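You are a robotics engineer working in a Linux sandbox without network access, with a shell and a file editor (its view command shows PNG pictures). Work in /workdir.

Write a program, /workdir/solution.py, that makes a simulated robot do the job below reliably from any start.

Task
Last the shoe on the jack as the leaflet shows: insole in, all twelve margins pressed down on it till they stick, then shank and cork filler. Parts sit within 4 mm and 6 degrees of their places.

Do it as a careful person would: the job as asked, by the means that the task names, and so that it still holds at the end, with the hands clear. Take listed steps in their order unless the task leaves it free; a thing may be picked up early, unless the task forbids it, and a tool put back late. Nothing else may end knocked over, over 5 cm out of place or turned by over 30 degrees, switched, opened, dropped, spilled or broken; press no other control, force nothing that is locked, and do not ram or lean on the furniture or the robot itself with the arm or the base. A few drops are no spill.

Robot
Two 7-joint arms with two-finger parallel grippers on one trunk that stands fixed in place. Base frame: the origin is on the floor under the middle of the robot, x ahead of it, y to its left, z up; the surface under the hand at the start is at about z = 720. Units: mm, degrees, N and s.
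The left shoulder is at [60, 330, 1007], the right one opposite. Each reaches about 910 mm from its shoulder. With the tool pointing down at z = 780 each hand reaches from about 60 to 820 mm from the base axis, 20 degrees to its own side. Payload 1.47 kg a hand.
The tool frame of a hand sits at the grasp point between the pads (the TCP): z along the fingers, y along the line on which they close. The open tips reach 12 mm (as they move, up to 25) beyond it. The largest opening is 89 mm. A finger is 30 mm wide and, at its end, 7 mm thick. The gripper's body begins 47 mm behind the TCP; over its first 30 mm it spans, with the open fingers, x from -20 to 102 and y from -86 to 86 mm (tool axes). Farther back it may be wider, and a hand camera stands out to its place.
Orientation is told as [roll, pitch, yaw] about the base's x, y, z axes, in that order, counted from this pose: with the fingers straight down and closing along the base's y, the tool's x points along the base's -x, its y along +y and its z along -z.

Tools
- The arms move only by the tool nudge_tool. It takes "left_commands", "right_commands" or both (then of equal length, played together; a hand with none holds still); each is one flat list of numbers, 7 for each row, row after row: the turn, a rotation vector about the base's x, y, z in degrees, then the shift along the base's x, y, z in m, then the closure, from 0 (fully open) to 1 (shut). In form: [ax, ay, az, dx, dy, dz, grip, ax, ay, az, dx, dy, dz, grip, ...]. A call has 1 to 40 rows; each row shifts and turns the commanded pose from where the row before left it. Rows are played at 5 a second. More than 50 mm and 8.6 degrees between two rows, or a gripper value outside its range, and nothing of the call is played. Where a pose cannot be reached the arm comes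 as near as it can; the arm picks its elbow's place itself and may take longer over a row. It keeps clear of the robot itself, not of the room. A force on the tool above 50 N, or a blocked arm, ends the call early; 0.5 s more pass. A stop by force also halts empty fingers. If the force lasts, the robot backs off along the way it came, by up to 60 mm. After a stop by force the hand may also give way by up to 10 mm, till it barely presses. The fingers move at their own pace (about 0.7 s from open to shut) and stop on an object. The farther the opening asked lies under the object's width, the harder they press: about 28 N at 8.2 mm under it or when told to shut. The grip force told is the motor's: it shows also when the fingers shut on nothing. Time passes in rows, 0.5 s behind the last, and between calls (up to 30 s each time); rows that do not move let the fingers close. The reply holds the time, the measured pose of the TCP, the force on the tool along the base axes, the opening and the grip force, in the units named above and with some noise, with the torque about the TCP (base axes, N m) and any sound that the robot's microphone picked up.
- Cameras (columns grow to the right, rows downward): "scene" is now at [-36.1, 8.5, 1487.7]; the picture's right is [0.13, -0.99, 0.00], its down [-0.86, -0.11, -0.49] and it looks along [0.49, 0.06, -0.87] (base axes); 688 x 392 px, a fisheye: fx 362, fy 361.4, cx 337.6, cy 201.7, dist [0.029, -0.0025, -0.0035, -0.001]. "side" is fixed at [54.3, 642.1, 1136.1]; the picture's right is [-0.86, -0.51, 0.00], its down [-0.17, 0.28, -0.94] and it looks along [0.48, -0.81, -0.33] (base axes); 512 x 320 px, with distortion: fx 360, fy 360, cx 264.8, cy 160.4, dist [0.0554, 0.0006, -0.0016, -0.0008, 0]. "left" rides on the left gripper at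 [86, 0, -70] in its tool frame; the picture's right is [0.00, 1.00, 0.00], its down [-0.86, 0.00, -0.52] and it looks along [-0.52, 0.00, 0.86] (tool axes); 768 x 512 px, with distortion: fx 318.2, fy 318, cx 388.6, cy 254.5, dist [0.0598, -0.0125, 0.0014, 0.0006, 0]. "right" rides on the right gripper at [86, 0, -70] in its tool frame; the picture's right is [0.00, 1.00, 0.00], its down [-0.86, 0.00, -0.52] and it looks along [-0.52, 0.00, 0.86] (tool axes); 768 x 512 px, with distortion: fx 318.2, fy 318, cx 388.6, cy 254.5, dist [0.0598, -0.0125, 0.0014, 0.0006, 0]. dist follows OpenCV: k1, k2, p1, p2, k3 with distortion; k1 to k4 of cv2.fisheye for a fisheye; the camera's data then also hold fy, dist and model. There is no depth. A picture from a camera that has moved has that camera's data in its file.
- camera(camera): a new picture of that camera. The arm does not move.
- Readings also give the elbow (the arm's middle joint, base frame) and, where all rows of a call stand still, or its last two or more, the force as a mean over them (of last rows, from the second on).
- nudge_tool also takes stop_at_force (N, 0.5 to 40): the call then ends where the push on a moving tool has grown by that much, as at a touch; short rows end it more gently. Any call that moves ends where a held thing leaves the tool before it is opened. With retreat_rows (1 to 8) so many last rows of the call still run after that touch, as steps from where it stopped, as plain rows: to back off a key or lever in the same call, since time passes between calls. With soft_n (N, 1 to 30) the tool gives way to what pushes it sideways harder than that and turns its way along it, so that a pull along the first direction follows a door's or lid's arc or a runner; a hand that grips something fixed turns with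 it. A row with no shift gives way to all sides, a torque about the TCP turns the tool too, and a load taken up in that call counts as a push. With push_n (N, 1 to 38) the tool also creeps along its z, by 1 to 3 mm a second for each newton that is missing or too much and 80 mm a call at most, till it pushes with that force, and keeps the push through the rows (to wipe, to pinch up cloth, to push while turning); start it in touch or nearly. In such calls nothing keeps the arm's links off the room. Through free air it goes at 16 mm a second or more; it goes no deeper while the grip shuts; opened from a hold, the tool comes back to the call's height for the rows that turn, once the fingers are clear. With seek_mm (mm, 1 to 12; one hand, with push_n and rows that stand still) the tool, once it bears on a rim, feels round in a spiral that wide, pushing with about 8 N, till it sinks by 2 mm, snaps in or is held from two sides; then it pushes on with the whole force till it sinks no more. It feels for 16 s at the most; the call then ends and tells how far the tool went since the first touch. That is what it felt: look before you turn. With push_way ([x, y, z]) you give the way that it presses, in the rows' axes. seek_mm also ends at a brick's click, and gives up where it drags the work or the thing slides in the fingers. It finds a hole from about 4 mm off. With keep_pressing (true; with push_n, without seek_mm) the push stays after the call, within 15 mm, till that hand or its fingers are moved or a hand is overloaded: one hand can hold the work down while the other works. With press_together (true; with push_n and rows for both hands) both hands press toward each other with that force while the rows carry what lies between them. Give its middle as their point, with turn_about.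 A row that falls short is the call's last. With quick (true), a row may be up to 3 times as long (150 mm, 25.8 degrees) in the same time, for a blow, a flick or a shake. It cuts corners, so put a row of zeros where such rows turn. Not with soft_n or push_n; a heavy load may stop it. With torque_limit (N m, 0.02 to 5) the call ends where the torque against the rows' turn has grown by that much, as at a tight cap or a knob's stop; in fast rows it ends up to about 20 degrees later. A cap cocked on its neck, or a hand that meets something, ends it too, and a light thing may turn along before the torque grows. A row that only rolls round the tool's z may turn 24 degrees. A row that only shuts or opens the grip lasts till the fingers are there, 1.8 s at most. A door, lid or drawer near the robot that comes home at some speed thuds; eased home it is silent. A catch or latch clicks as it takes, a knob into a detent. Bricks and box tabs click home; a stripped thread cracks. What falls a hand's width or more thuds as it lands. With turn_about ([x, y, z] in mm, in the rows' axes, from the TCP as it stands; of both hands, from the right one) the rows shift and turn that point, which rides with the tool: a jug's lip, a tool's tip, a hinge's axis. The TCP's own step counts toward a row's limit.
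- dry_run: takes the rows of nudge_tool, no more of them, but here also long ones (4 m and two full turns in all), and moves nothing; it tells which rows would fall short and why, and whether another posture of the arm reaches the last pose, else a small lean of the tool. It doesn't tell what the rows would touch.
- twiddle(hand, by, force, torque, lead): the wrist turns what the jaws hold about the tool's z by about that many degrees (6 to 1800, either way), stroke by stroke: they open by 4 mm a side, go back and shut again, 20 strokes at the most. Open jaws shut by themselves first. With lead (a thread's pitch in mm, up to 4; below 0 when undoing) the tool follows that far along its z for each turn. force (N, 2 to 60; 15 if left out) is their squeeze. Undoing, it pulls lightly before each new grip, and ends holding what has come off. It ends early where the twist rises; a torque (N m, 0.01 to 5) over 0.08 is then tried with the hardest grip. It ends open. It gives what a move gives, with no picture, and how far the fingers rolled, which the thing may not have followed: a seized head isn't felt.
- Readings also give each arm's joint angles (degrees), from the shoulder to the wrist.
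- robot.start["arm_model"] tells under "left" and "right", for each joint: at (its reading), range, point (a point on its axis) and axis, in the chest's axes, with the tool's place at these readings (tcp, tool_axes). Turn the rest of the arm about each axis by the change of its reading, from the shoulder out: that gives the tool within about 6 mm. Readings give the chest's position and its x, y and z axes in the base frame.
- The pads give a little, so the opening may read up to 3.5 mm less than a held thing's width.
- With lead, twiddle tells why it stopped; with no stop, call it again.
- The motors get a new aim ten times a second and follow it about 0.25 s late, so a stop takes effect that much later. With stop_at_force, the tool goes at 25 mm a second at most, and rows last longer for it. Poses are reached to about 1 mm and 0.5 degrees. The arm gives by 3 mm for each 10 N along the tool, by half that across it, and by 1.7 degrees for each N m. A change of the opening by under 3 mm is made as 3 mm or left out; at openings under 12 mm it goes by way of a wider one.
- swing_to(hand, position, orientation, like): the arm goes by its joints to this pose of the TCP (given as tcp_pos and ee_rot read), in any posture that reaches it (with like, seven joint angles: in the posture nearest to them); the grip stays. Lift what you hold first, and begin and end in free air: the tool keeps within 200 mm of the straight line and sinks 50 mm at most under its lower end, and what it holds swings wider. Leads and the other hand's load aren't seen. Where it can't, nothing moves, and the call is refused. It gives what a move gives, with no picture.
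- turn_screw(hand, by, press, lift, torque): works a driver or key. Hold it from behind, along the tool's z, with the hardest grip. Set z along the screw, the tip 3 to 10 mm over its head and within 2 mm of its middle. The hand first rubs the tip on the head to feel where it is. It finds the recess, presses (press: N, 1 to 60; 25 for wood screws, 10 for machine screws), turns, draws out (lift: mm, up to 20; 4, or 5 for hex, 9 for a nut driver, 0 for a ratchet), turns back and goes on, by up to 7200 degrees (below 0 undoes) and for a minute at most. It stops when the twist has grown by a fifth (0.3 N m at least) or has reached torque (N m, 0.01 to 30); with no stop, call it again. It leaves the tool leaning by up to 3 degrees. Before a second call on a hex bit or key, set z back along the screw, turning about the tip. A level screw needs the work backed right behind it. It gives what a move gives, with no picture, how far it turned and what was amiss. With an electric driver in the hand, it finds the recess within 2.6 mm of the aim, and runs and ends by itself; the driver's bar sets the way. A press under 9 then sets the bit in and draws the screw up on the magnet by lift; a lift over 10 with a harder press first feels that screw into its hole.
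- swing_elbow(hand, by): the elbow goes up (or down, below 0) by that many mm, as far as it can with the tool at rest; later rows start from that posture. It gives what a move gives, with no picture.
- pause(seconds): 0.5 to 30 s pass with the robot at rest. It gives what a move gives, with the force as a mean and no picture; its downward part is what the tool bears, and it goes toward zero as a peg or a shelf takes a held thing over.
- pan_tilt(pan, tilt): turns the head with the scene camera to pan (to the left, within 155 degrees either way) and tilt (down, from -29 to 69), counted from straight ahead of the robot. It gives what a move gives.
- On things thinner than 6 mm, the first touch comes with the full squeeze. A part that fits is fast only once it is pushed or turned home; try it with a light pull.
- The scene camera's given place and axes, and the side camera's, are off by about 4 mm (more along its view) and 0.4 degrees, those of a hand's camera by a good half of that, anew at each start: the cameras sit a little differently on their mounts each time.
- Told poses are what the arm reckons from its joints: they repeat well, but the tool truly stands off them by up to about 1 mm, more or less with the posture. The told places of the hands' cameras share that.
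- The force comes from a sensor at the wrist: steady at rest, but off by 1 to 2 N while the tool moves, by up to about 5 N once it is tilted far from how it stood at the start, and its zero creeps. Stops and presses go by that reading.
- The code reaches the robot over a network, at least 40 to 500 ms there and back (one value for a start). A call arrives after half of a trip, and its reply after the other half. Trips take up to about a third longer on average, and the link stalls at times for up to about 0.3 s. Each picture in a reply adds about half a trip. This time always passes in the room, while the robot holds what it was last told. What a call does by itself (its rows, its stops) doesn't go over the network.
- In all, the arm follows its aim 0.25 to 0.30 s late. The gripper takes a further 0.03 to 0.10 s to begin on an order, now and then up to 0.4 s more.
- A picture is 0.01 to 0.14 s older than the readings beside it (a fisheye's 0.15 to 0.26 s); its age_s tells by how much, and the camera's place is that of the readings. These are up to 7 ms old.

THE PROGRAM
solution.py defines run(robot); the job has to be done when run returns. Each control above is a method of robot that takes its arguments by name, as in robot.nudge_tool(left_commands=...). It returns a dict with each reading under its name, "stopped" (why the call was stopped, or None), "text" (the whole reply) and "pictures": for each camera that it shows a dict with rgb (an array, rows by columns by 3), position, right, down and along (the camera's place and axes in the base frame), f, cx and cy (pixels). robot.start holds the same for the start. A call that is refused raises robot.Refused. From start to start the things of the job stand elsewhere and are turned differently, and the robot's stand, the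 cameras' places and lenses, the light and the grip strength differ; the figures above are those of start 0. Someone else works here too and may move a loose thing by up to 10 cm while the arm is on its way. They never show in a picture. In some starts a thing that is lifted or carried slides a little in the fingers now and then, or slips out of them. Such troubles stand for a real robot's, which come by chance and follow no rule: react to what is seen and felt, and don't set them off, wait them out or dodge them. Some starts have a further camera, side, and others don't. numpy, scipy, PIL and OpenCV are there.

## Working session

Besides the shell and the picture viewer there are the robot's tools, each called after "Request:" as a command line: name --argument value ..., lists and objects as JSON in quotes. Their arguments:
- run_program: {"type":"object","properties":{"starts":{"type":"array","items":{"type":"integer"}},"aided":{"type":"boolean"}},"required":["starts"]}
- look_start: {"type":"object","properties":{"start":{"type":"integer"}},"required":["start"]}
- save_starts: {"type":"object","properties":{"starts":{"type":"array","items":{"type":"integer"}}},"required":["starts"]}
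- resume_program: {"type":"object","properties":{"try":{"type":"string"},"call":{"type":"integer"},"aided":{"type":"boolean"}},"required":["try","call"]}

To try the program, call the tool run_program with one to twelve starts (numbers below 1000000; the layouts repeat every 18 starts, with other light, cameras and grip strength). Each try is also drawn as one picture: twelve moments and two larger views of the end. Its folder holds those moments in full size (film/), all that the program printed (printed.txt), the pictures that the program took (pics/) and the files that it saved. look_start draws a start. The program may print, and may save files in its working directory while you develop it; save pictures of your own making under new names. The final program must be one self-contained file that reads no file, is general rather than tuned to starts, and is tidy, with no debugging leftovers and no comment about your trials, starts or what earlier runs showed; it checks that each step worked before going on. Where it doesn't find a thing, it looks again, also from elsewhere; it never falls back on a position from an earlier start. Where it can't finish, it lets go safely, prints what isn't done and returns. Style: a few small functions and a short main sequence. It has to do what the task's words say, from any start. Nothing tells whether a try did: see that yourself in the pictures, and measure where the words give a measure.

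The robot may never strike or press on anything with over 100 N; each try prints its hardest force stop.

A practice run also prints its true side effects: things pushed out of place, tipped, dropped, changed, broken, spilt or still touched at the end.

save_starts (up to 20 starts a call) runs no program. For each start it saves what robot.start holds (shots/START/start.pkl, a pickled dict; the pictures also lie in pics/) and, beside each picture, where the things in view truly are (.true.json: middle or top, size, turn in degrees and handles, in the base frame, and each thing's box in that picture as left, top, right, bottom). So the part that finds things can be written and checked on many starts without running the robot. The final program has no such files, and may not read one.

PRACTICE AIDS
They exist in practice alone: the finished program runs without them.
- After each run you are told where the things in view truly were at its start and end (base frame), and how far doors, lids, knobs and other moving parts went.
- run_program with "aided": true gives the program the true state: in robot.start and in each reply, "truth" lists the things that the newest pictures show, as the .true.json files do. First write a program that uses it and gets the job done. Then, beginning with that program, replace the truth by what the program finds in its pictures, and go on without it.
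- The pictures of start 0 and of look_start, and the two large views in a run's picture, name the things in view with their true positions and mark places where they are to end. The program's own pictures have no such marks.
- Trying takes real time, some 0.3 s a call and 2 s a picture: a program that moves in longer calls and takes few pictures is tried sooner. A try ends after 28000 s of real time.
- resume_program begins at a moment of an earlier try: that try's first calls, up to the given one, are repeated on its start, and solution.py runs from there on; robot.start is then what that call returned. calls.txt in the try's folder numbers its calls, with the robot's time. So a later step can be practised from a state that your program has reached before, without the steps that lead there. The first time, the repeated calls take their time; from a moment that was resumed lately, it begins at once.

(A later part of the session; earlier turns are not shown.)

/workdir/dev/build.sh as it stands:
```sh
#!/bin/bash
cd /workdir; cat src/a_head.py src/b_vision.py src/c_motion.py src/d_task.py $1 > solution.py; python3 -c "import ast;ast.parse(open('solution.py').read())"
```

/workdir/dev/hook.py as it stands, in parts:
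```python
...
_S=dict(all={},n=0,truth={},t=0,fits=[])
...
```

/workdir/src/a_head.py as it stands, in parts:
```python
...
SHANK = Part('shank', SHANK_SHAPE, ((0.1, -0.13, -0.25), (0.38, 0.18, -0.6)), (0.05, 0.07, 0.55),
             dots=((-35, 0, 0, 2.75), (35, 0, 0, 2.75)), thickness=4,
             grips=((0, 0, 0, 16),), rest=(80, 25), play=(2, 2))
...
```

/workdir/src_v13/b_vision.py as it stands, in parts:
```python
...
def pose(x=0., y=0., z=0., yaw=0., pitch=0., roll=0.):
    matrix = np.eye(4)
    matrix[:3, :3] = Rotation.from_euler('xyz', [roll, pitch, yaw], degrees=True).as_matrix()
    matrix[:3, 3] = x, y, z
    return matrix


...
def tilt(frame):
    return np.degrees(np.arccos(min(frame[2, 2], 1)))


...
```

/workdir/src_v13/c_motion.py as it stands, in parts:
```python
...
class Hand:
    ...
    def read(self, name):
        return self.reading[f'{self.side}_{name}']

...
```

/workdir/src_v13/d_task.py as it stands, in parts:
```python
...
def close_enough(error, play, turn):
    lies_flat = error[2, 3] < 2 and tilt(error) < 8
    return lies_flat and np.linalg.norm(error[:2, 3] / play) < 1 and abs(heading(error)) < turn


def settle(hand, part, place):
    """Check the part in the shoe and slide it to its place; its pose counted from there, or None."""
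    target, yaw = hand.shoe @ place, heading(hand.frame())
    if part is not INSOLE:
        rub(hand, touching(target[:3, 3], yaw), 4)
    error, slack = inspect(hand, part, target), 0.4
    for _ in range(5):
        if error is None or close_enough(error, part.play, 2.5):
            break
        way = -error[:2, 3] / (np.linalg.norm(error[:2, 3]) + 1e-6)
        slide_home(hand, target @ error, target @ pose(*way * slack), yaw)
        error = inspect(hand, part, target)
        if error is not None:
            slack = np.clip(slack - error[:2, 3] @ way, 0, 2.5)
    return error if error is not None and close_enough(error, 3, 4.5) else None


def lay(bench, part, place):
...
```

```bash
cd /workdir && awk '/put shank/{p=1} p' runs/062_start100012/log.txt | grep -v ' fit ' | cut -c1-170 | head -40; echo; awk '/put shank/{p=1} p' runs/047_start11/log.txt | grep -v ' fit ' | cut -c1-170 | head -30; cat dev/late.py | head -40
```

```text
219 put shank True place [523.1  22.2 841.4  -0.8   0.    0. ]
  222 t 384.5 right [523.7, 22.7, 865.2] [-0.2, -0.1, -1.3] F [0.1, -0.7, 0.7] w 0.0 row 13 (right hand): touch 
  223 t 387.2 right [523.9, 22.8, 865.1] [0.0, -0.1, -1.2] F [-1.8, -0.7, 5.5] w 0.0  
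224 rub [523.1  22.2 866.4  -1.3   0.    0. ] 4 None
227 refit shank [ 0.3 -0.3  1.2 -0.2 -2.8 -0.3]
227 settle shank [ 0.3 -0.3  1.2 -0.2 -2.8 -0.3]
233 recognise shank None  shares 0.28 0.00 2 
242 recognise shank up [523.6  22.  841.3  -1.2  -1.9  -7.6] shares 0.73 0.00 9 
243 plan right 0 0 shift None at [-37.9  -2.9  -1. ] clear 99.0 
246 refit shank [-0.   0.4 -0.5  0.3  1.3  0.7]
  248 t 423.2 right [523.5, 23.1, 865.2] [0.3, 0.0, -0.8] F [-0.4, -0.2, 1.1] w 23.1 row 7 (right hand): touch 
249 took shank w 23.1 None
255 recognise shank up [523.7  22.5 840.7  -0.8   0.2  -7.5] shares 0.99 0.00 3 
256 plan right 0 0 shift None at [-37.8  -2.4  -0.6] clear 99.0 
259 refit shank [-0.  -0.3 -0.5 -0.3 -0.3  2.1]
  261 t 442.0 right [523.4, 22.4, 865.3] [-0.4, 0.0, -0.8] F [-0.2, 0.0, 1.2] w 22.9 row 7 (right hand): touch 
262 took shank w 22.9 None
268 recognise shank up [524.1  21.4 838.   -1.6  -1.3  24.8] shares 0.65 0.00 9 
269 plan right 0 0 shift None at [-37.3  -3.5  -1.4] clear -26.9 stuck
  272 t 459.6 right [524.3, 21.2, 865.3] [0.1, 0.1, 0.2] F [0.1, 0.0, 0.6] w 0.0 row 12 (right hand): touch 
  273 t 462.3 right [524.6, 21.4, 865.3] [0.1, 0.1, 0.2] F [-0.3, -0.3, 2.7] w 0.0  
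  274 t 463.7 right [523.3, 21.9, 865.4] [0.1, -0.1, 1.0] F [0.8, -0.6, 2.5] w 0.0  
275 rub [524.1  21.4 863.    0.2   0.    0. ] 2.5 [-1.   0.8 -0.   0.7  0.   0. ]
  278 t 472.4 right [522.9, 22.9, 865.2] [0.0, -0.2, 1.1] F [-0.1, 0.4, 0.6] w 0.0 row 12 (right hand): touch 
  279 t 475.0 right [523.1, 23.1, 865.2] [0.0, -0.1, 1.1] F [-1.2, -0.6, 3.7] w 0.0  
280 rub [523.1  22.2 866.4   1.1   0.    0. ] 4 None
283 refit shank [-0.2  0.3 -0.7  0.1  0.9 -0.1]
283 settle shank [-0.2  0.3 -0.7  0.1  0.9 -0.1]
283 STATE
292 recognise cork filler up [ 665.6 -128.7  754.5  -20.5    0.9   -2.5] shares 0.95 0.75 2 
293 plan right -7 0 shift None at [ 104.6 -153.3  -20.4] clear 45.1 
296 refit cork filler [ 0.3 -0.1 -1.2 -0.4 -0.8  2.4]
301 refit cork filler [-0.6  0.6 -1.6  0.  -1.5  0.2]
303 refit cork filler [ 0.8  0.7  1.4 -0.2  0.1  0.3]
303 took cork filler w 47.2 [  6.9  -0.6 -12.4  -3.1  -1.1   0.5]
306 refit cork filler [0.1 0.  0.3 0.  0.2 0.1]
308 refit cork filler [-0.2 -0.1 -0.5  0.1 -0.5 -0.2]
  309 t 519.9 right [628.6, 26.1, 863.6] [-0.2, 0.8, 3.4] F [0.1, 1.0, 0.7] w 47.2 row 10 (right hand): touch 
311 put cork filler True place [634.9  25.1 841.4   0.1   0.    0. ]
  314 t 530.6 right [635.2, 25.1, 865.4] [0.0, -0.3, 3.4] F [-0.1, 0.1, 0.5] w 0.0 row 13 (right hand): touch 

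251 put shank False place [375.9  23.3 841.4  -0.7   0.    0. ]
257 recognise shank up [376.5  24.2 841.6  -0.6   0.2  -7.5] shares 0.99 0.00 3 true [376.0, 24.0, 839.0] yaw -1.0 tilt 0
258 plan right 0 0 shift None at [-36.   -1.1  -0.4] clear 99.0 
261 refit shank [ 0.2 -0.  -0.9 -0.2 -0.5  1. ]
  263 t 461.1 right [377.1, 24.1, 865.2] [0.0, 0.0, -1.1] F [0.0, -0.6, 0.6] w 23.2 row 6 (right hand): touch 
264 took shank w 23.2 None
270 recognise shank up [376.6  24.3 841.4  -0.6   0.2  -7.3] shares 1.00 0.00 3 true [376.0, 24.0, 839.0] yaw -1.0 tilt 0
271 plan right 0 0 shift None at [-35.8  -1.   -0.4] clear 99.0 
274 refit shank [ 0.1 -0.3 -0.6 -0.2 -0.2  0.9]
  276 t 479.4 right [377.3, 24.3, 865.4] [0.2, -0.2, -0.8] F [0.1, -0.3, 0.6] w 22.8 row 7 (right hand): touch 
277 took shank w 22.8 None
283 recognise shank up [376.6  24.1 841.8  -0.6   0.3  -7.5] shares 0.99 0.00 3 true [376.0, 24.0, 839.0] yaw -1.0 tilt 0
284 plan right 0 0 shift None at [-35.8  -1.3  -0.4] clear 99.0 stuck
  287 t 495.7 right [376.5, 24.3, 865.3] [0.3, -0.1, 0.2] F [-0.1, -0.4, 0.4] w 0.0 row 12 (right hand): touch 
  288 t 498.5 right [376.6, 24.5, 865.2] [0.3, -0.1, 0.2] F [-0.5, -0.7, 2.8] w 0.0  
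  289 t 500.1 right [376.2, 23.9, 865.2] [0.0, 0.0, -0.1] F [1.0, 0.3, 2.6] w 0.0  
290 rub [376.6  24.1 866.8   0.1   0.    0. ] 2.5 [-0.7 -0.8 -0.  -0.1  0.   0. ]
  293 t 509.1 right [375.8, 22.7, 865.5] [-0.2, -0.5, -0.1] F [0.3, -0.2, 0.2] w 0.0 row 12 (right hand): touch 
  294 t 511.9 right [375.9, 22.8, 865.3] [-0.1, -0.2, 0.0] F [-0.8, -1.9, 5.1] w 0.0  
295 rub [375.9  23.3 866.4   0.    0.    0. ] 4 None
298 refit shank [-0.2 -0.1 -0.3 -0.  -0.  -0.5]
298 settle shank True
298 STATE
307 recognise cork filler up [ 461.  -184.1  752.9  -32.7    0.3   -1. ] shares 1.00 0.79 2 true [460.0, -184.0, 752.0] yaw -33.0 tilt 0
308 plan right -7 0 shift None at [  49.3 -209.1  -32.5] clear 94.3 
311 refit cork filler [-0.9 -0.5  0.6 -0.2 -1.3  2.1]
316 refit cork filler [ 0.5  0.2 -0.6 -0.2 -0.9 -1.1]
318 refit cork filler [ 0.1 -0.   0.1 -0.1  0.2  0.6]
318 took cork filler w 47.2 [  7.1  -0.1 -12.6  -2.9  -1.4   0.3]
323 DROP cork filler at [ 64.7 -75.9  65.7]

# ---- simulated late slides: the last in-hand fit of a part's first carry is falsified
_put1=put;_refit1=refit;_late={'insole':1,'shank':1,'cork filler':1};_cnt=[None]
def put(hand,part,held,place):
    _cnt[0]=0 if _late[part.name] else None;_late[part.name]=0
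    _S['seed']=int(abs(sum(hand.robot.start['left_joint angles']))*10)
    try: return _put1(hand,part,held,place)
    finally: _cnt[0]=None
def refit(view,part,guess):
    r=_refit1(view,part,guess)
    if _cnt[0] is not None and r is not None:
        _cnt[0]+=1
        if _cnt[0]==2:
            rng=np.random.default_rng(_S['seed']+len(part.name)+SEED);dx=rng.choice([-1,1])*rng.uniform(3.5,10)
            print(_S['n'],'DROP late slide',part.name,round(dx,1));r=r@pose(-dx)
    return r
```

```bash
cd /workdir && python3 - <<'E'
p='src/d_task.py';s=open(p).read()
s=s.replace('''def settle(hand, part, place):
''','''def rides_on_a_rivet(part, error):
    """Whether one end of the shank lies on top of a rivet; sliding it would drag the insole along."""
    return part is SHANK and 1.8 < tilt(error) < 4.5


def settle(hand, part, place):
''')
s=s.replace('''        if error is None or close_enough(error, part.play, 2.5):
''','''        if error is None or close_enough(error, part.play, 2.5) or rides_on_a_rivet(part, error):
''')
s=s.replace('''        if error is not None:
            rides_on_a_rivet = part is SHANK and tilt(error) > 1.8
            if not rides_on_a_rivet or attempt > 1:
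                return
''','''        if error is not None and (attempt > 1 or not rides_on_a_rivet(part, error)):
            return
''')
open(p,'w').write(s)
E
diff -r src src_v13
cat > dev/skew.py <<'E'

# ---- simulated: the shank's first placement is turned about one of its holes
_put1=put;_first=[True]
def put(hand,part,held,place):
    if part is SHANK and _first[0]:
        _first[0]=False
        rng=np.random.default_rng(int(abs(sum(hand.robot.start['left_joint angles']))*10))
        end,yaw=rng.choice([-35,35]),rng.choice([-1,1])*rng.uniform(2.5,4.5)
        print(_S['n'],'DROP skew',end,round(yaw,1));place=place@pose(end,yaw=yaw)@pose(-end)
    return _put1(hand,part,held,place)
E
cat dev/hook.py dev/skew.py > /tmp/h.py; bash dev/build.sh /tmp/h.py
```

```text
diff -r src/d_task.py src_v13/d_task.py
424,428d423
< def rides_on_a_rivet(part, error):
<     """Whether one end of the shank lies on top of a rivet; sliding it would drag the insole along."""
<     return part is SHANK and 1.8 < tilt(error) < 4.5
< 
< 
436c431
<         if error is None or close_enough(error, part.play, 2.5) or rides_on_a_rivet(part, error):
---
>         if error is None or close_enough(error, part.play, 2.5):
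452,453c447,450
<         if error is not None and (attempt > 1 or not rides_on_a_rivet(part, error)):
<             return
---
>         if error is not None:
>             rides_on_a_rivet = part is SHANK and tilt(error) > 1.8
>             if not rides_on_a_rivet or attempt > 1:
>                 return
```

Request:
run_program --starts '[130018,130021,130023,130026,130027,130028]'

```text
start 130018: the program ran to its end; ended at 708 s after 418 calls; force stops 0; side effects: none; picture: runs/072_start130018/film.png
truly, at the start (base frame, mm): riveted insole board middle [496.0, 140.0, 754.0], turned 27.0 degrees; wooden shank middle [529.0, -75.0, 752.0], turned -21.0 degrees; cork filler middle [666.0, -129.0, 752.0], turned -21.0 degrees; jack shoe inner heel corner margin middle [434.0, 56.0, 847.0], turned to 102.0 degrees (shut 0.0, open 102.0); jack shoe heel back margin middle [416.0, 25.0, 847.0], turned to 102.0 degrees (shut 0.0, open 102.0); jack shoe inner quarter margin middle [479.0, 60.0, 847.0], turned to 102.0 degrees (shut 0.0, open 102.0); jack shoe outer heel corner margin middle [434.0, -5.0, 847.0], turned to 102.0 degrees (shut 0.0, open 102.0); jack shoe outer quarter margin middle [478.0, -11.0, 846.0], turned to 102.0 degrees (shut 0.0, open 102.0); jack shoe inner waist margin middle [543.0, 58.0, 848.0], turned to 102.0 degrees (shut 0.0, open 102.0); jack shoe outer waist margin middle [543.0, -15.0, 847.0], turned to 102.0 degrees (shut 0.0, open 102.0); jack shoe inner ball margin middle [612.0, 72.0, 849.0], turned to 102.0 degrees (shut 0.0, open 102.0); jack shoe outer ball margin middle [614.0, -24.0, 848.0], turned to 102.0 degrees (shut 0.0, open 102.0); insole rest middle [496.0, 141.0, 735.0], turned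 27.0 degrees; jack shoe inner toe margin middle [675.0, 64.0, 847.0], turned to 102.0 degrees (shut 0.0, open 102.0); jack shoe outer toe margin middle [675.0, -8.0, 847.0], turned to 102.0 degrees (shut 0.0, open 102.0); jack shoe toe tip margin middle [708.0, 28.0, 846.0], turned to 102.0 degrees (shut 0.0, open 102.0)
truly, at the end (base frame, mm): riveted insole board middle [562.0, 35.0, 838.0], turned -1.0 degrees; wooden shank middle [524.0, 30.0, 841.0], turned -7.0 degrees; cork filler middle [666.0, -129.0, 752.0], turned -21.0 degrees; jack shoe inner heel corner margin middle [441.0, 43.0, 839.0], turned to 0.5 degrees (shut 0.0, open 102.0); jack shoe inner quarter margin middle [478.0, 46.0, 839.0], turned to 0.5 degrees (shut 0.0, open 102.0); jack shoe heel back margin middle [430.0, 25.0, 839.0], turned to 0.5 degrees (shut 0.0, open 102.0); insole rest middle [496.0, 141.0, 735.0], turned 27.0 degrees; jack shoe outer heel corner margin middle [441.0, 7.0, 839.0], turned to 0.5 degrees (shut 0.0, open 102.0); jack shoe inner waist margin middle [544.0, 43.0, 839.0], turned to 0.5 degrees (shut 0.0, open 102.0); jack shoe outer quarter margin middle [479.0, 2.0, 839.0], turned to 0.5 degrees (shut 0.0, open 102.0)
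truly, parts that move: jack shoe inner heel corner margin turns from 0 (shut) to 102 (open) degrees: 102 at the start, -0 to 102 on the way, 0.5 at the end; jack shoe heel back margin turns from 0 (shut) to 102 (open) degrees: 102 at the start, -0 to 102 on the way, 0.5 at the end; jack shoe inner quarter margin turns from 0 (shut) to 102 (open) degrees: 102 at the start, -0 to 102 on the way, 0.5 at the end; jack shoe outer heel corner margin turns from 0 (shut) to 102 (open) degrees: 102 at the start, -0 to 102 on the way, 0.5 at the end; jack shoe outer quarter margin turns from 0 (shut) to 102 (open) degrees: 102 at the start, -0 to 102 on the way, 0.5 at the end; jack shoe inner waist margin turns from 0 (shut) to 102 (open) degrees: 102 at the start, -0 to 105 on the way, 0.5 at the end; jack shoe outer waist margin turns from 0 (shut) to 102 (open) degrees: 102 at the start, -0 to 106.6 on the way, 0.5 at the end; jack shoe inner ball margin turns from 0 (shut) to 102 (open) degrees: 102 at the start, -0 to 102 on the way, 0.5 at the end
['Not done: shank, cork filler (the shank is not in its place)\n'] j4 41.5 j7 175.6

start 130021: the program ran to its end; ended at 470 s after 305 calls; force stops 0; side effects: none; picture: runs/072_start130021/film.png
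truly, at the start (base frame, mm): riveted insole board middle [731.0, 107.0, 754.0], turned -30.0 degrees; wooden shank middle [475.0, -101.0, 752.0], turned -16.0 degrees; cork filler middle [616.0, -143.0, 752.0], turned -16.0 degrees; jack shoe heel back margin middle [524.0, 77.0, 847.0], turned to 102.0 degrees (shut 0.0, open 102.0); jack shoe outer heel corner margin middle [515.0, 43.0, 847.0], turned to 102.0 degrees (shut 0.0, open 102.0); jack shoe inner heel corner margin middle [558.0, 86.0, 847.0], turned to 102.0 degrees (shut 0.0, open 102.0); jack shoe outer quarter margin middle [543.0, 7.0, 846.0], turned to 102.0 degrees (shut 0.0, open 102.0); jack shoe inner quarter margin middle [593.0, 57.0, 847.0], turned to 102.0 degrees (shut 0.0, open 102.0); jack shoe outer waist margin middle [585.0, -41.0, 847.0], turned to 102.0 degrees (shut 0.0, open 102.0); jack shoe outer ball margin middle [629.0, -98.0, 848.0], turned to 102.0 degrees (shut 0.0, open 102.0); jack shoe inner waist margin middle [637.0, 10.0, 848.0], turned to 102.0 degrees (shut 0.0, open 102.0); jack shoe outer toe margin middle [684.0, -130.0, 847.0], turned to 102.0 degrees (shut 0.0, open 102.0); filler rest middle [552.0, -124.0, 735.0], turned -16.0 degrees; jack shoe inner ball margin middle [696.0, -28.0, 849.0], turned to 102.0 degrees (shut 0.0, open 102.0)
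truly, at the end (base frame, mm): riveted insole board middle [627.0, -27.0, 838.0], turned -46.0 degrees; wooden shank middle [600.0, -2.0, 839.0], turned -46.0 degrees; cork filler middle [679.0, -79.0, 839.0], turned -45.0 degrees; jack shoe heel back margin middle [534.0, 67.0, 839.0], turned to 0.5 degrees (shut 0.0, open 102.0); jack shoe inner heel corner margin middle [554.0, 73.0, 839.0], turned to 0.5 degrees (shut 0.0, open 102.0); jack shoe outer heel corner margin middle [528.0, 47.0, 839.0], turned to 0.5 degrees (shut 0.0, open 102.0); filler rest middle [528.0, -132.0, 735.0], turned -16.0 degrees
truly, parts that move: jack shoe heel back margin turns from 0 (shut) to 102 (open) degrees: 102 at the start, -0 to 102 on the way, 0.5 at the end; jack shoe outer heel corner margin turns from 0 (shut) to 102 (open) degrees: 102 at the start, -0 to 104.2 on the way, 0.5 at the end; jack shoe inner heel corner margin turns from 0 (shut) to 102 (open) degrees: 102 at the start, -0 to 102.5 on the way, 0.5 at the end; jack shoe outer quarter margin turns from 0 (shut) to 102 (open) degrees: 102 at the start, -0 to 102 on the way, 0.5 at the end; jack shoe inner quarter margin turns from 0 (shut) to 102 (open) degrees: 102 at the start, -0 to 102 on the way, 0.5 at the end; jack shoe outer waist margin turns from 0 (shut) to 102 (open) degrees: 102 at the start, -0 to 102 on the way, 0.5 at the end; jack shoe outer ball margin turns from 0 (shut) to 102 (open) degrees: 102 at the start, -0 to 102 on the way, 0.5 at the end; jack shoe inner waist margin turns from 0 (shut) to 102 (open) degrees: 102 at the start, -0 to 102 on the way, 0.5 at the end
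[] j4 40.4 j7 175.6

start 130023: the program ran to its end; ended at 552 s after 273 calls; force stops 0; side effects: none; picture: runs/072_start130023/film.png
truly, at the start (base frame, mm): riveted insole board middle [591.0, 155.0, 754.0], turned -25.0 degrees; wooden shank middle [511.0, -79.0, 752.0], turned -33.0 degrees; cork filler middle [635.0, -160.0, 752.0], turned -33.0 degrees; jack shoe inner heel corner margin middle [434.0, 56.0, 847.0], turned to 102.0 degrees (shut 0.0, open 102.0); jack shoe inner quarter margin middle [479.0, 60.0, 847.0], turned to 102.0 degrees (shut 0.0, open 102.0); jack shoe heel back margin middle [416.0, 25.0, 847.0], turned to 102.0 degrees (shut 0.0, open 102.0); jack shoe inner waist margin middle [543.0, 58.0, 848.0], turned to 102.0 degrees (shut 0.0, open 102.0); jack shoe outer heel corner margin middle [434.0, -5.0, 847.0], turned to 102.0 degrees (shut 0.0, open 102.0); jack shoe outer quarter margin middle [478.0, -11.0, 846.0], turned to 102.0 degrees (shut 0.0, open 102.0); jack shoe inner ball margin middle [612.0, 72.0, 849.0], turned to 102.0 degrees (shut 0.0, open 102.0); jack shoe outer waist margin middle [543.0, -15.0, 847.0], turned to 102.0 degrees (shut 0.0, open 102.0); jack shoe inner toe margin middle [675.0, 64.0, 847.0], turned to 102.0 degrees (shut 0.0, open 102.0); jack shoe outer ball margin middle [614.0, -24.0, 848.0], turned to 102.0 degrees (shut 0.0, open 102.0); insole rest middle [591.0, 156.0, 735.0], turned -25.0 degrees; jack shoe outer toe margin middle [675.0, -8.0, 847.0], turned to 102.0 degrees (shut 0.0, open 102.0); filler rest middle [579.0, -123.0, 735.0], turned -33.0 degrees
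truly, at the end (base frame, mm): riveted insole board middle [564.0, 24.0, 838.0], turned 0.0 degrees; wooden shank middle [527.0, 22.0, 839.0], turned 0.0 degrees; cork filler middle [634.0, 24.0, 839.0], turned 0.0 degrees; jack shoe inner heel corner margin middle [441.0, 43.0, 839.0], turned to 0.5 degrees (shut 0.0, open 102.0); jack shoe inner quarter margin middle [478.0, 46.0, 839.0], turned to 0.5 degrees (shut 0.0, open 102.0); jack shoe heel back margin middle [430.0, 25.0, 839.0], turned to 0.5 degrees (shut 0.0, open 102.0); jack shoe outer heel corner margin middle [441.0, 7.0, 839.0], turned to 0.5 degrees (shut 0.0, open 102.0); jack shoe inner waist margin middle [544.0, 43.0, 839.0], turned to 0.5 degrees (shut 0.0, open 102.0); jack shoe outer quarter margin middle [479.0, 2.0, 839.0], turned to 0.5 degrees (shut 0.0, open 102.0)
truly, parts that move: jack shoe inner heel corner margin turns from 0 (shut) to 102 (open) degrees: 102 at the start, -0 to 102 on the way, 0.5 at the end; jack shoe inner quarter margin turns from 0 (shut) to 102 (open) degrees: 102 at the start, -0 to 102 on the way, 0.5 at the end; jack shoe heel back margin turns from 0 (shut) to 102 (open) degrees: 102 at the start, -0 to 102 on the way, 0.5 at the end; jack shoe inner waist margin turns from 0 (shut) to 102 (open) degrees: 102 at the start, -0 to 108 on the way, 0.5 at the end; jack shoe outer heel corner margin turns from 0 (shut) to 102 (open) degrees: 102 at the start, -0 to 102 on the way, 0.5 at the end; jack shoe outer quarter margin turns from 0 (shut) to 102 (open) degrees: 102 at the start, -0 to 102 on the way, 0.5 at the end; jack shoe inner ball margin turns from 0 (shut) to 102 (open) degrees: 102 at the start, -0 to 102 on the way, 0.5 at the end; jack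 shoe outer waist margin turns from 0 (shut) to 102 (open) degrees: 102 at the start, -0 to 107.7 on the way, 0.5 at the end
[] j4 40.8 j7 175.7

start 130026: the program ran to its end; ended at 399 s after 244 calls; force stops 1, the hardest at 50 N; side effects: none; picture: runs/072_start130026/film.png
truly, at the start (base frame, mm): riveted insole board middle [586.0, 17.0, 754.0], turned -38.0 degrees; wooden shank middle [361.0, -118.0, 752.0], turned -22.0 degrees; cork filler middle [497.0, -174.0, 752.0], turned -22.0 degrees; jack shoe outer ball margin middle [559.0, -168.0, 848.0], turned to 102.0 degrees (shut 0.0, open 102.0); jack shoe inner heel corner margin middle [488.0, 15.0, 847.0], turned to 102.0 degrees (shut 0.0, open 102.0); jack shoe inner quarter margin middle [522.0, -14.0, 847.0], turned to 102.0 degrees (shut 0.0, open 102.0); jack shoe heel back margin middle [453.0, 6.0, 847.0], turned to 102.0 degrees (shut 0.0, open 102.0); jack shoe outer waist margin middle [515.0, -111.0, 847.0], turned to 102.0 degrees (shut 0.0, open 102.0); jack shoe outer toe margin middle [613.0, -201.0, 847.0], turned to 102.0 degrees (shut 0.0, open 102.0); jack shoe outer heel corner margin middle [445.0, -28.0, 847.0], turned to 102.0 degrees (shut 0.0, open 102.0); jack shoe inner waist margin middle [566.0, -61.0, 848.0], turned to 102.0 degrees (shut 0.0, open 102.0); jack shoe outer quarter margin middle [472.0, -63.0, 846.0], turned to 102.0 degrees (shut 0.0, open 102.0); jack shoe toe tip margin middle [662.0, -198.0, 846.0], turned to 102.0 degrees (shut 0.0, open 102.0); jack shoe inner ball margin middle [625.0, -99.0, 849.0], turned to 102.0 degrees (shut 0.0, open 102.0); jack shoe inner toe margin middle [664.0, -149.0, 847.0], turned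 to 102.0 degrees (shut 0.0, open 102.0); filler rest middle [435.0, -149.0, 735.0], turned -22.0 degrees
truly, at the end (base frame, mm): riveted insole board middle [555.0, -98.0, 838.0], turned -45.0 degrees; wooden shank middle [527.0, -74.0, 839.0], turned -45.0 degrees; cork filler middle [608.0, -148.0, 839.0], turned -46.0 degrees; jack shoe outer ball margin middle [569.0, -158.0, 839.0], turned to 0.5 degrees (shut 0.0, open 102.0); jack shoe outer waist margin middle [525.0, -103.0, 839.0], turned to 0.6 degrees (shut 0.0, open 102.0); filler rest middle [429.0, -156.0, 735.0], turned -24.0 degrees; jack shoe outer toe margin middle [617.0, -189.0, 839.0], turned to 0.5 degrees (shut 0.0, open 102.0); jack shoe outer quarter margin middle [481.0, -55.0, 839.0], turned to 0.5 degrees (shut 0.0, open 102.0); jack shoe outer heel corner margin middle [458.0, -24.0, 839.0], turned to 0.5 degrees (shut 0.0, open 102.0); jack shoe inner waist margin middle [557.0, -72.0, 839.0], turned to 0.5 degrees (shut 0.0, open 102.0); jack shoe toe tip margin middle [653.0, -189.0, 839.0], turned to 0.5 degrees (shut 0.0, open 102.0); jack shoe heel back margin middle [463.0, -4.0, 839.0], turned to 0.5 degrees (shut 0.0, open 102.0); jack shoe inner ball margin middle [617.0, -112.0, 839.0], turned to 0.5 degrees (shut 0.0, open 102.0); jack shoe inner quarter margin middle [512.0, -22.0, 839.0], turned to 0.5 degrees (shut 0.0, open 102.0); jack shoe inner toe margin middle [652.0, -155.0, 839.0], turned to 0.5 degrees (shut 0.0, open 102.0); jack shoe inner heel corner margin middle [483.0, 2.0, 839.0], turned to 0.5 degrees (shut 0.0, open 102.0)
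truly, parts that move: jack shoe outer ball margin turns from 0 (shut) to 102 (open) degrees: 102 at the start, -0 to 102 on the way, 0.5 at the end; jack shoe inner heel corner margin turns from 0 (shut) to 102 (open) degrees: 102 at the start, -0 to 102 on the way, 0.5 at the end; jack shoe inner quarter margin turns from 0 (shut) to 102 (open) degrees: 102 at the start, -0 to 102 on the way, 0.5 at the end; jack shoe heel back margin turns from 0 (shut) to 102 (open) degrees: 102 at the start, -0 to 102 on the way, 0.5 at the end; jack shoe outer waist margin turns from 0 (shut) to 102 (open) degrees: 102 at the start, 0.1 to 102 on the way, 0.6 at the end; jack shoe outer toe margin turns from 0 (shut) to 102 (open) degrees: 102 at the start, -0 to 102 on the way, 0.5 at the end; jack shoe outer heel corner margin turns from 0 (shut) to 102 (open) degrees: 102 at the start, -0 to 103.6 on the way, 0.5 at the end; jack shoe inner waist margin turns from 0 (shut) to 102 (open) degrees: 102 at the start, -0 to 102 on the way, 0.5 at the end
[] j4 48.0 j7 175.5

start 130027: the program ran to its end; ended at 530 s after 334 calls; force stops 0; side effects: none; picture: runs/072_start130027/film.png
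truly, at the start (base frame, mm): riveted insole board middle [372.0, 64.0, 754.0], turned -3.0 degrees; wooden shank middle [262.0, -201.0, 752.0], turned -6.0 degrees; cork filler middle [408.0, -217.0, 752.0], turned -6.0 degrees; jack shoe inner ball margin middle [462.0, 22.0, 849.0], turned to 102.0 degrees (shut 0.0, open 102.0); jack shoe inner toe margin middle [525.0, 14.0, 847.0], turned to 102.0 degrees (shut 0.0, open 102.0); jack shoe inner waist margin middle [393.0, 7.0, 848.0], turned to 102.0 degrees (shut 0.0, open 102.0); jack shoe outer ball margin middle [464.0, -74.0, 848.0], turned to 102.0 degrees (shut 0.0, open 102.0); jack shoe outer toe margin middle [525.0, -59.0, 847.0], turned to 102.0 degrees (shut 0.0, open 102.0); jack shoe toe tip margin middle [558.0, -22.0, 846.0], turned to 102.0 degrees (shut 0.0, open 102.0); jack shoe outer waist margin middle [393.0, -65.0, 847.0], turned to 102.0 degrees (shut 0.0, open 102.0); jack shoe inner quarter margin middle [329.0, 9.0, 847.0], turned to 102.0 degrees (shut 0.0, open 102.0); jack shoe outer quarter margin middle [328.0, -61.0, 846.0], turned to 102.0 degrees (shut 0.0, open 102.0); jack shoe inner heel corner margin middle [284.0, 6.0, 847.0], turned to 102.0 degrees (shut 0.0, open 102.0); jack shoe outer heel corner margin middle [284.0, -55.0, 847.0], turned to 102.0 degrees (shut 0.0, open 102.0); jack shoe heel back margin middle [266.0, -25.0, 847.0], turned to 102.0 degrees (shut 0.0, open 102.0); insole rest middle [372.0, 64.0, 735.0], turned -3.0 degrees
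truly, at the end (base frame, mm): riveted insole board middle [414.0, -25.0, 838.0], turned 0.0 degrees; wooden shank middle [377.0, -27.0, 839.0], turned 0.0 degrees; cork filler middle [486.0, -26.0, 839.0], turned 1.0 degrees; filler rest middle [342.0, -210.0, 735.0], turned -6.0 degrees; jack shoe outer quarter margin middle [329.0, -49.0, 839.0], turned to 0.5 degrees (shut 0.0, open 102.0); jack shoe outer waist margin middle [394.0, -52.0, 839.0], turned to 0.5 degrees (shut 0.0, open 102.0); jack shoe outer heel corner margin middle [291.0, -43.0, 839.0], turned to 0.6 degrees (shut 0.0, open 102.0); jack shoe outer ball margin middle [464.0, -60.0, 839.0], turned to 0.5 degrees (shut 0.0, open 102.0); jack shoe heel back margin middle [280.0, -25.0, 839.0], turned to 0.5 degrees (shut 0.0, open 102.0); lasted black shoe middle [515.0, 590.0, 786.0], turned -90.0 degrees; jack shoe inner heel corner margin middle [291.0, -7.0, 839.0], turned to 0.5 degrees (shut 0.0, open 102.0); jack shoe inner quarter margin middle [328.0, -4.0, 839.0], turned to 0.5 degrees (shut 0.0, open 102.0); jack shoe inner waist margin middle [394.0, -7.0, 839.0], turned to 0.5 degrees (shut 0.0, open 102.0); jack shoe outer toe margin middle [520.0, -47.0, 839.0], turned to 0.5 degrees (shut 0.0, open 102.0); jack shoe inner ball margin middle [465.0, 7.0, 839.0], turned to 0.5 degrees (shut 0.0, open 102.0); soling cradle middle [515.0, 590.0, 754.0], turned -90.0 degrees
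truly, parts that move: jack shoe inner ball margin turns from 0 (shut) to 102 (open) degrees: 102 at the start, -0 to 102 on the way, 0.5 at the end; jack shoe inner toe margin turns from 0 (shut) to 102 (open) degrees: 102 at the start, -0 to 102.1 on the way, 0.5 at the end; jack shoe inner waist margin turns from 0 (shut) to 102 (open) degrees: 102 at the start, -0 to 102 on the way, 0.5 at the end; jack shoe outer ball margin turns from 0 (shut) to 102 (open) degrees: 102 at the start, -0 to 102 on the way, 0.5 at the end; jack shoe outer toe margin turns from 0 (shut) to 102 (open) degrees: 102 at the start, -0 to 102 on the way, 0.5 at the end; jack shoe toe tip margin turns from 0 (shut) to 102 (open) degrees: 102 at the start, -0 to 102 on the way, 0.5 at the end; jack shoe outer waist margin turns from 0 (shut) to 102 (open) degrees: 102 at the start, -0 to 102 on the way, 0.5 at the end; jack shoe inner quarter margin turns from 0 (shut) to 102 (open) degrees: 102 at the start, -0 to 102 on the way, 0.5 at the end
[] j4 85.6 j7 175.3

start 130028: the program ran to its end; ended at 395 s after 219 calls; force stops 0; side effects: none; picture: runs/072_start130028/film.png
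truly, at the start (base frame, mm): riveted insole board middle [457.0, 43.0, 754.0], turned -7.0 degrees; wooden shank middle [365.0, -178.0, 752.0], turned -26.0 degrees; cork filler middle [497.0, -244.0, 752.0], turned -26.0 degrees; jack shoe inner quarter margin middle [379.0, -41.0, 847.0], turned to 102.0 degrees (shut 0.0, open 102.0); jack shoe inner heel corner margin middle [334.0, -44.0, 847.0], turned to 102.0 degrees (shut 0.0, open 102.0); jack shoe inner waist margin middle [443.0, -43.0, 848.0], turned to 102.0 degrees (shut 0.0, open 102.0); jack shoe outer ball margin middle [514.0, -124.0, 848.0], turned to 102.0 degrees (shut 0.0, open 102.0); jack shoe inner ball margin middle [512.0, -28.0, 849.0], turned to 102.0 degrees (shut 0.0, open 102.0); jack shoe heel back margin middle [316.0, -75.0, 847.0], turned to 102.0 degrees (shut 0.0, open 102.0); jack shoe outer waist margin middle [443.0, -115.0, 847.0], turned to 102.0 degrees (shut 0.0, open 102.0); jack shoe outer heel corner margin middle [334.0, -105.0, 847.0], turned to 102.0 degrees (shut 0.0, open 102.0); jack shoe outer quarter margin middle [378.0, -111.0, 846.0], turned to 102.0 degrees (shut 0.0, open 102.0); jack shoe outer toe margin middle [575.0, -109.0, 847.0], turned to 102.0 degrees (shut 0.0, open 102.0); filler rest middle [437.0, -214.0, 735.0], turned -26.0 degrees; jack shoe inner toe margin middle [575.0, -36.0, 847.0], turned to 102.0 degrees (shut 0.0, open 102.0); jack shoe toe tip margin middle [608.0, -72.0, 846.0], turned to 102.0 degrees (shut 0.0, open 102.0)
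truly, at the end (base frame, mm): riveted insole board middle [463.0, -76.0, 838.0], turned -1.0 degrees; wooden shank middle [426.0, -78.0, 839.0], turned -2.0 degrees; cork filler middle [535.0, -76.0, 839.0], turned 0.0 degrees; jack shoe outer quarter margin middle [379.0, -99.0, 839.0], turned to 0.5 degrees (shut 0.0, open 102.0); jack shoe outer heel corner margin middle [341.0, -93.0, 839.0], turned to 0.5 degrees (shut 0.0, open 102.0); jack shoe outer waist margin middle [444.0, -102.0, 839.0], turned to 0.5 degrees (shut 0.0, open 102.0); jack shoe heel back margin middle [330.0, -75.0, 839.0], turned to 0.5 degrees (shut 0.0, open 102.0); jack shoe inner heel corner margin middle [341.0, -57.0, 839.0], turned to 0.5 degrees (shut 0.0, open 102.0); filler rest middle [437.0, -214.0, 735.0], turned -27.0 degrees; jack shoe inner quarter margin middle [378.0, -54.0, 839.0], turned to 0.5 degrees (shut 0.0, open 102.0); jack shoe outer ball margin middle [514.0, -110.0, 839.0], turned to 0.5 degrees (shut 0.0, open 102.0); jack shoe inner waist margin middle [444.0, -57.0, 839.0], turned to 0.5 degrees (shut 0.0, open 102.0); lasted black shoe middle [565.0, 540.0, 786.0], turned -90.0 degrees; jack shoe outer toe margin middle [570.0, -97.0, 839.0], turned to 0.5 degrees (shut 0.0, open 102.0); jack shoe inner ball margin middle [515.0, -43.0, 839.0], turned to 0.5 degrees (shut 0.0, open 102.0); soling cradle middle [565.0, 540.0, 754.0], turned -90.0 degrees
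truly, parts that move: jack shoe inner quarter margin turns from 0 (shut) to 102 (open) degrees: 102 at the start, -0 to 102 on the way, 0.5 at the end; jack shoe inner heel corner margin turns from 0 (shut) to 102 (open) degrees: 102 at the start, -0 to 102 on the way, 0.5 at the end; jack shoe inner waist margin turns from 0 (shut) to 102 (open) degrees: 102 at the start, -0 to 103.5 on the way, 0.5 at the end; jack shoe outer ball margin turns from 0 (shut) to 102 (open) degrees: 102 at the start, -0 to 102 on the way, 0.5 at the end; jack shoe inner ball margin turns from 0 (shut) to 102 (open) degrees: 102 at the start, -0 to 102 on the way, 0.5 at the end; jack shoe heel back margin turns from 0 (shut) to 102 (open) degrees: 102 at the start, -0 to 102 on the way, 0.5 at the end; jack shoe outer waist margin turns from 0 (shut) to 102 (open) degrees: 102 at the start, -0 to 105.6 on the way, 0.5 at the end; jack shoe outer heel corner margin turns from 0 (shut) to 102 (open) degrees: 102 at the start, -0 to 102 on the way, 0.5 at the end
[] j4 78.5 j7 175.3
```

```bash
cd /workdir && cp /tmp/final_v13.py solution.py; for s in 130018 130021 130023 130026 130027 130028; do echo == $s; awk '/DROP skew/{p=1} /recognise cork/{p=0} p' runs/072_start$s/log.txt | grep -v ' fit ' | grep -v ' t [0-9]' | cut -c1-120 | head -70; done; grep -n '50 N\|force' runs/072_start130026/log.txt | cut -c1-300
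```

```text
== 130018
197 DROP skew -35 -4.5
200 refit shank [-0.1 -0.3 -0.3 -0.   0.1 -1. ]
202 refit shank [ 0.1  0.2 -0.3  0.  -0.1 -0.2]
205 put shank True place [523.8  19.3 841.4  -5.3  -0.    0. ]
210 rub [524.   22.  866.4  -5.1   0.    0. ] 4 None
213 refit shank [ 0.7 -3.1  2.1 -5.5 -1.6  0.9]
219 rub [524.6  19.  868.5  -5.1   0.    0. ] 2.5 [-0.7  3.5 -0.   5.5 -0.  -0. ]
222 refit shank [ 0.  -0.2  1.9 -4.2 -1.9  0.6]
222 settle shank [ 0.  -0.2  1.9 -4.2 -1.9  0.6]
228 recognise shank up [524.4  20.7 844.1  -4.8  -1.2   1. ] shares 1.00 0.00 3 
229 plan right 0 0 shift None at [-38.2  -3.   -4.5] clear 99.0 
232 refit shank [-0.   0.8 -0.8 -0.2 -0.6  1.2]
240 took shank w 20.8 None
246 recognise shank up [524.3  24.7 846.1  -5.9  -0.8 -55. ] shares 0.74 0.00 9 
247 plan right 0 0 shift None at [-38.4   0.9  -5.5] clear 99.0 
250 refit shank [ -0.3  -0.7  -2.2  -1.   -1.1 -27. ]
253 took shank w 23.2 None
259 recognise shank up [523.5  24.1 847.7  -5.8  -0.5 -55.4] shares 0.73 0.00 9 
260 plan right 0 0 shift None at [-39.1   0.3  -5.4] clear 99.0 stuck
266 rub [523.5  24.1 872.7  -0.1   0.    0. ] 2.5 [ 0.4 -2.  -0.   5.  -0.  -0. ]
271 rub [524.   22.  866.4   4.7   0.    0. ] 4 None
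274 refit shank [15.   4.2 -5.5 -4.8  1.7  0.3]
274 refit shank [ 0.8 -4.8  1.3  2.3 -1.9 -0. ]
274 settle shank None
280 recognise shank up [524.9  24.7 846.6  -5.6  -0.2 -55.2] shares 0.80 0.00 9 
281 plan right 0 0 shift None at [-37.7   1.   -5.3] clear 99.0 
284 refit shank [ -0.4   0.4  -3.3  -2.5  -1.8 -26.7]
287 took shank w 23.6 None
293 recognise shank up [523.6  24.7 846.2  -5.7  -0.5 -55.1] shares 0.73 0.00 9 
294 plan right 0 0 shift None at [-39.    1.   -5.4] clear 99.0 
297 refit shank [  1.1   0.4  -3.1  -2.1  -1.6 -26.3]
300 took shank w 23.2 None
306 recognise shank up [523.4  24.6 846.8  -5.7  -0.4 -55.3] shares 0.75 0.00 9 
307 plan right 0 0 shift None at [-39.2   0.8  -5.3] clear 99.0 stuck
313 rub [523.4  24.6 871.8  -0.1   0.    0. ] 2.5 [ 0.5 -2.5 -0.   4.9 -0.  -0. ]
318 rub [524.   22.  866.4   4.6   0.    0. ] 4 None
321 refit shank [ 7.3  4.5 -0.5 -4.8 -4.5 -0.2]
321 refit shank [ 0.7 -5.   1.7  2.5 -2.2  0.1]
321 settle shank None
327 recognise shank up [525.1  24.2 846.5  -5.5  -0.3 -55.5] shares 0.67 0.00 9 
328 plan right 0 0 shift None at [-37.5   0.4  -5.1] clear 99.0 
331 refit shank [  0.8   1.7  -4.4  -3.1  -2.3 -26.4]
334 took shank w 22.4 None
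340 recognise shank up [523.7  24.1 847.   -5.6  -0.5 -55.4] shares 0.73 0.00 9 
341 plan right 0 0 shift None at [-39.    0.4  -5.2] clear 99.0 
344 refit shank [  1.6   1.   -3.2  -1.5  -1.2 -26. ]
347 took shank w 23.2 None
353 recognise shank up [526.6  23.7 847.8  -5.2   0.4 -55.4] shares 0.75 0.00 9 
354 plan right 0 0 shift None at [-36.1  -0.1  -4.8] clear 99.0 stuck
360 rub [526.6  23.7 872.8  -0.    0.    0. ] 2.5 [-2.6 -1.6 -0.   4.4 -0.  -0. ]
365 rub [524.   22.  866.4   4.4   0.    0. ] 4 None
368 refit shank [-2.2  4.2  4.7 -4.3 -3.6 -0.6]
368 settle shank None
374 recognise shank up [523.2  23.5 846.6  -5.1  -0.3 -55.6] shares 0.66 0.00 9 
375 plan right 0 0 shift None at [-39.4  -0.2  -4.7] clear 99.0 
378 refit shank [ -0.7  -0.3  -2.3  -1.4  -1.1 -27. ]
381 took shank w 23.2 None
387 recognise shank up [522.2  22.9 847.9  -5.2  -0.4 -55.4] shares 0.72 0.00 9 
388 plan right 0 0 shift None at [-40.4  -0.8  -4.8] clear 99.0 
391 refit shank [ -0.4   1.1  -3.1  -1.8  -1.5 -27.2]
394 took shank w 22.8 None
400 recognise shank up [522.8  23.1 847.6  -5.3  -0.7 -55.2] shares 0.74 0.00 9 
401 plan right 0 0 shift None at [-39.8  -0.7  -5. ] clear 99.0 stuck
407 rub [522.8  23.1 872.6   0.1   0.    0. ] 2.5 [ 1.2 -1.  -0.   4.6 -0.  -0. ]
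412 rub [524.   22.  866.4   4.6   0.    0. ] 4 None
415 refit shank [-0.1  7.8  2.1 -6.4  0.3  2.5]
415 refit shank [ 0.  -0.2  2.   0.8  0.2  2.7]
415 settle shank None
Not done: shank, cork filler (the shank is not in its place)
== 130021
185 DROP skew 35 -2.7
188 refit shank [-0.1  0.  -0.3  0.1  0.1  0.9]
190 refit shank [-0.4 -0.2  0.1 -0.1  0.2  0.1]
193 put shank True place [601.7  -1.9 841.4 -48.4  -0.   -0. ]
198 rub [600.5  -3.  866.4 -48.5   0.    0. ] 4 None
201 refit shank [ 0.5  2.   2.5 -3.9  2.3 -0.8]
201 settle shank None
207 recognise shank up [602.6  -2.1 846.  -49.1   3.3  -8.6] shares 1.00 0.00 3 
208 plan right 0 0 shift None at [-35.4  -0.3  -4. ] clear 99.0 
211 refit shank [-0.8  0.1 -1.4 -0.5 -0.6  2.9]
217 refit shank [ 0.  -0.3  0.2 -0.1  0.1  1.6]
219 refit shank [-0.1  0.1 -0.1 -0.1 -0.1 -0.5]
219 took shank w 16.1 [  0.6   0.1 -20.9  -0.2   2.4  -4.4]
222 refit shank [-0.1 -0.3  0.2  0.   0.1 -0. ]
224 refit shank [-0.2  0.2  0.  -0.1 -0.  -0.4]
227 put shank True place [600.5  -3.  841.4 -45.7  -0.   -0. ]
232 rub [600.5  -3.  866.4 -45.8   0.    0. ] 4 None
235 refit shank [ 0.7  1.  -0.4 -0.3 -0.4 -0.7]
235 settle shank [ 0.7  1.  -0.4 -0.3 -0.4 -0.7]
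235 STATE
== 130023
169 DROP skew 35 3.7
172 refit shank [-0.3  0.2 -0.5 -0.1  0.   0.8]
174 refit shank [-0.3  0.1 -1.9  0.   0.1  0.2]
177 put shank True place [525.8  18.6 841.4   4.2   0.    0. ]
182 rub [ 525.7   20.8  866.4 -176.     0.     0. ] 4 None
185 refit shank [ 0.9 -3.4  1.4  4.7  2.8 -0.5]
185 settle shank None
191 recognise shank up [525.7  17.4 844.4   5.5   2.8  -5. ] shares 0.99 0.00 3 
192 plan right 0 0 shift None at [-37.1  -7.1   5.7] clear 99.0 
195 refit shank [ 1.2 -0.  -1.3 -0.   0.4  1.6]
201 refit shank [-1.1 -0.3 -0.1  0.5 -0.3  1. ]
203 refit shank [ 0.1 -0.1  0.5  0.1 -0.1  0.9]
203 took shank w 16.0 [ -1.3  -0.2 -22.1   0.4   2.6  -1.7]
206 refit shank [-0.7  0.4 -0.3  0.   0.   0.5]
208 refit shank [-0.  -0.6  0.6 -0.2 -0.4  0.3]
211 put shank True place [525.7  20.8 841.4   0.6   0.    0. ]
216 rub [525.7  20.8 866.4   0.3   0.    0. ] 4 None
219 refit shank [ 1.4  0.7 -1.4  0.   0.  -0.6]
219 settle shank [ 1.4  0.7 -1.4  0.   0.  -0.6]
219 STATE
== 130026
172 DROP skew -35 -4.2
175 refit shank [-1.  -0.2 -0.7  0.1  0.2 -0.9]
177 refit shank [ 0.  -0.4  0.6  0.   0.2  1.3]
180 put shank True place [527.6 -76.3 841.4 -49.    0.   -0. ]
185 rub [529.5 -74.6 866.4 -48.5   0.    0. ] 4 None
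188 refit shank [ 0.  -0.6 -4.6 -0.8  0.2 -1.2]
188 settle shank [ 0.  -0.6 -4.6 -0.8  0.2 -1.2]
188 STATE
== 130027
195 DROP skew -35 2.8
198 refit shank [ 0.1  0.3 -0.3 -0.1 -0.2  0.7]
200 refit shank [ 0.3 -0.3 -0.4  0.   0.1  0.1]
203 put shank True place [375.8 -26.2 841.4   3.2  -0.    0. ]
208 rub [375.9 -27.9 866.4   3.3   0.    0. ] 4 None
211 refit shank [ 0.6  2.4  3.7  1.9 -2.7 -0.8]
211 settle shank None
217 recognise shank up [375.6 -25.7 845.1   2.3  -2.9  -6.9] shares 0.99 0.00 3 
218 plan right 0 0 shift None at [-37.9   0.9   2.6] clear 99.0 
221 refit shank [ 2.   0.6 -1.2 -0.2 -0.5  0.9]
224 took shank w 22.8 None
230 recognise shank up [375.2 -26.  846.1   2.6  -2.1  -7.3] shares 1.00 0.00 3 
231 plan right 0 0 shift None at [-38.3   0.6   2.9] clear 99.0 
234 refit shank [ 2.1  0.7 -2.  -0.6 -1.   1.7]
237 took shank w 22.4 None
243 recognise shank up [375.5 -25.7 845.5   2.4  -2.8  -7. ] shares 1.00 0.00 3 
244 plan right 0 0 shift None at [-38.1   0.8   2.6] clear 99.0 stuck
250 rub [375.5 -25.7 870.5  -0.    0.    0. ] 2.5 [ 0.4 -2.2 -0.  -2.  -0.   0. ]
255 rub [375.9 -27.9 866.4  -1.8   0.    0. ] 4 None
258 refit shank [ 1.6  0.7  4.   1.6 -2.8 -0.3]
258 settle shank None
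264 recognise shank up [376.5 -27.2 845.2   2.2  -2.7  -6.6] shares 1.00 0.00 3 
265 plan right 0 0 shift None at [-37.   -0.6   2.5] clear 99.0 
268 refit shank [ 1.4  0.4 -0.5 -0.2 -0.3  1.5]
274 refit shank [-0.7  0.1  0.6 -0.1 -0.   1.7]
276 refit shank [-0.   0.2 -0.7 -0.1 -0.4  1.4]
276 took shank w 16.1 [ -0.5   0.2 -22.5  -0.1  -3.6  -1.7]
279 refit shank [-0.  -0.3  0.2  0.1 -0.1  0.4]
281 refit shank [-0.2  0.3  1.   0.1  0.7 -0.1]
284 put shank True place [375.9 -27.9 841.4   0.4  -0.    0. ]
289 rub [375.9 -27.9 866.4   0.6   0.    0. ] 4 None
292 refit shank [ 1.4  0.2  1.2 -0.   0.1 -0.2]
292 settle shank [ 1.4  0.2  1.2 -0.   0.1 -0.2]
292 STATE
== 130028
161 DROP skew 35 2.8
164 refit shank [-0.3 -0.3 -0.1 -0.1 -0.1 -0.6]
166 refit shank [0.3 0.3 0.3 0.2 0.2 0.4]
169 put shank True place [425.5 -79.3 841.4   2.1   0.    0. ]
174 rub [425.5 -77.6 866.4   2.2   0.    0. ] 4 None
177 refit shank [ 0.9  0.1 -0.2 -1.4 -0.2 -0.3]
177 settle shank [ 0.9  0.1 -0.2 -1.4 -0.2 -0.3]
177 STATE
28:  111 t 184.7 right [526.4, -105.3, 860.8] [-0.1, 0.0, -52.9] F [-0.6, 0.4, 0.3] w 0.0 row 5 (right hand): the force on the tool passed its limit at 50 N (the readings are from after the 
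```

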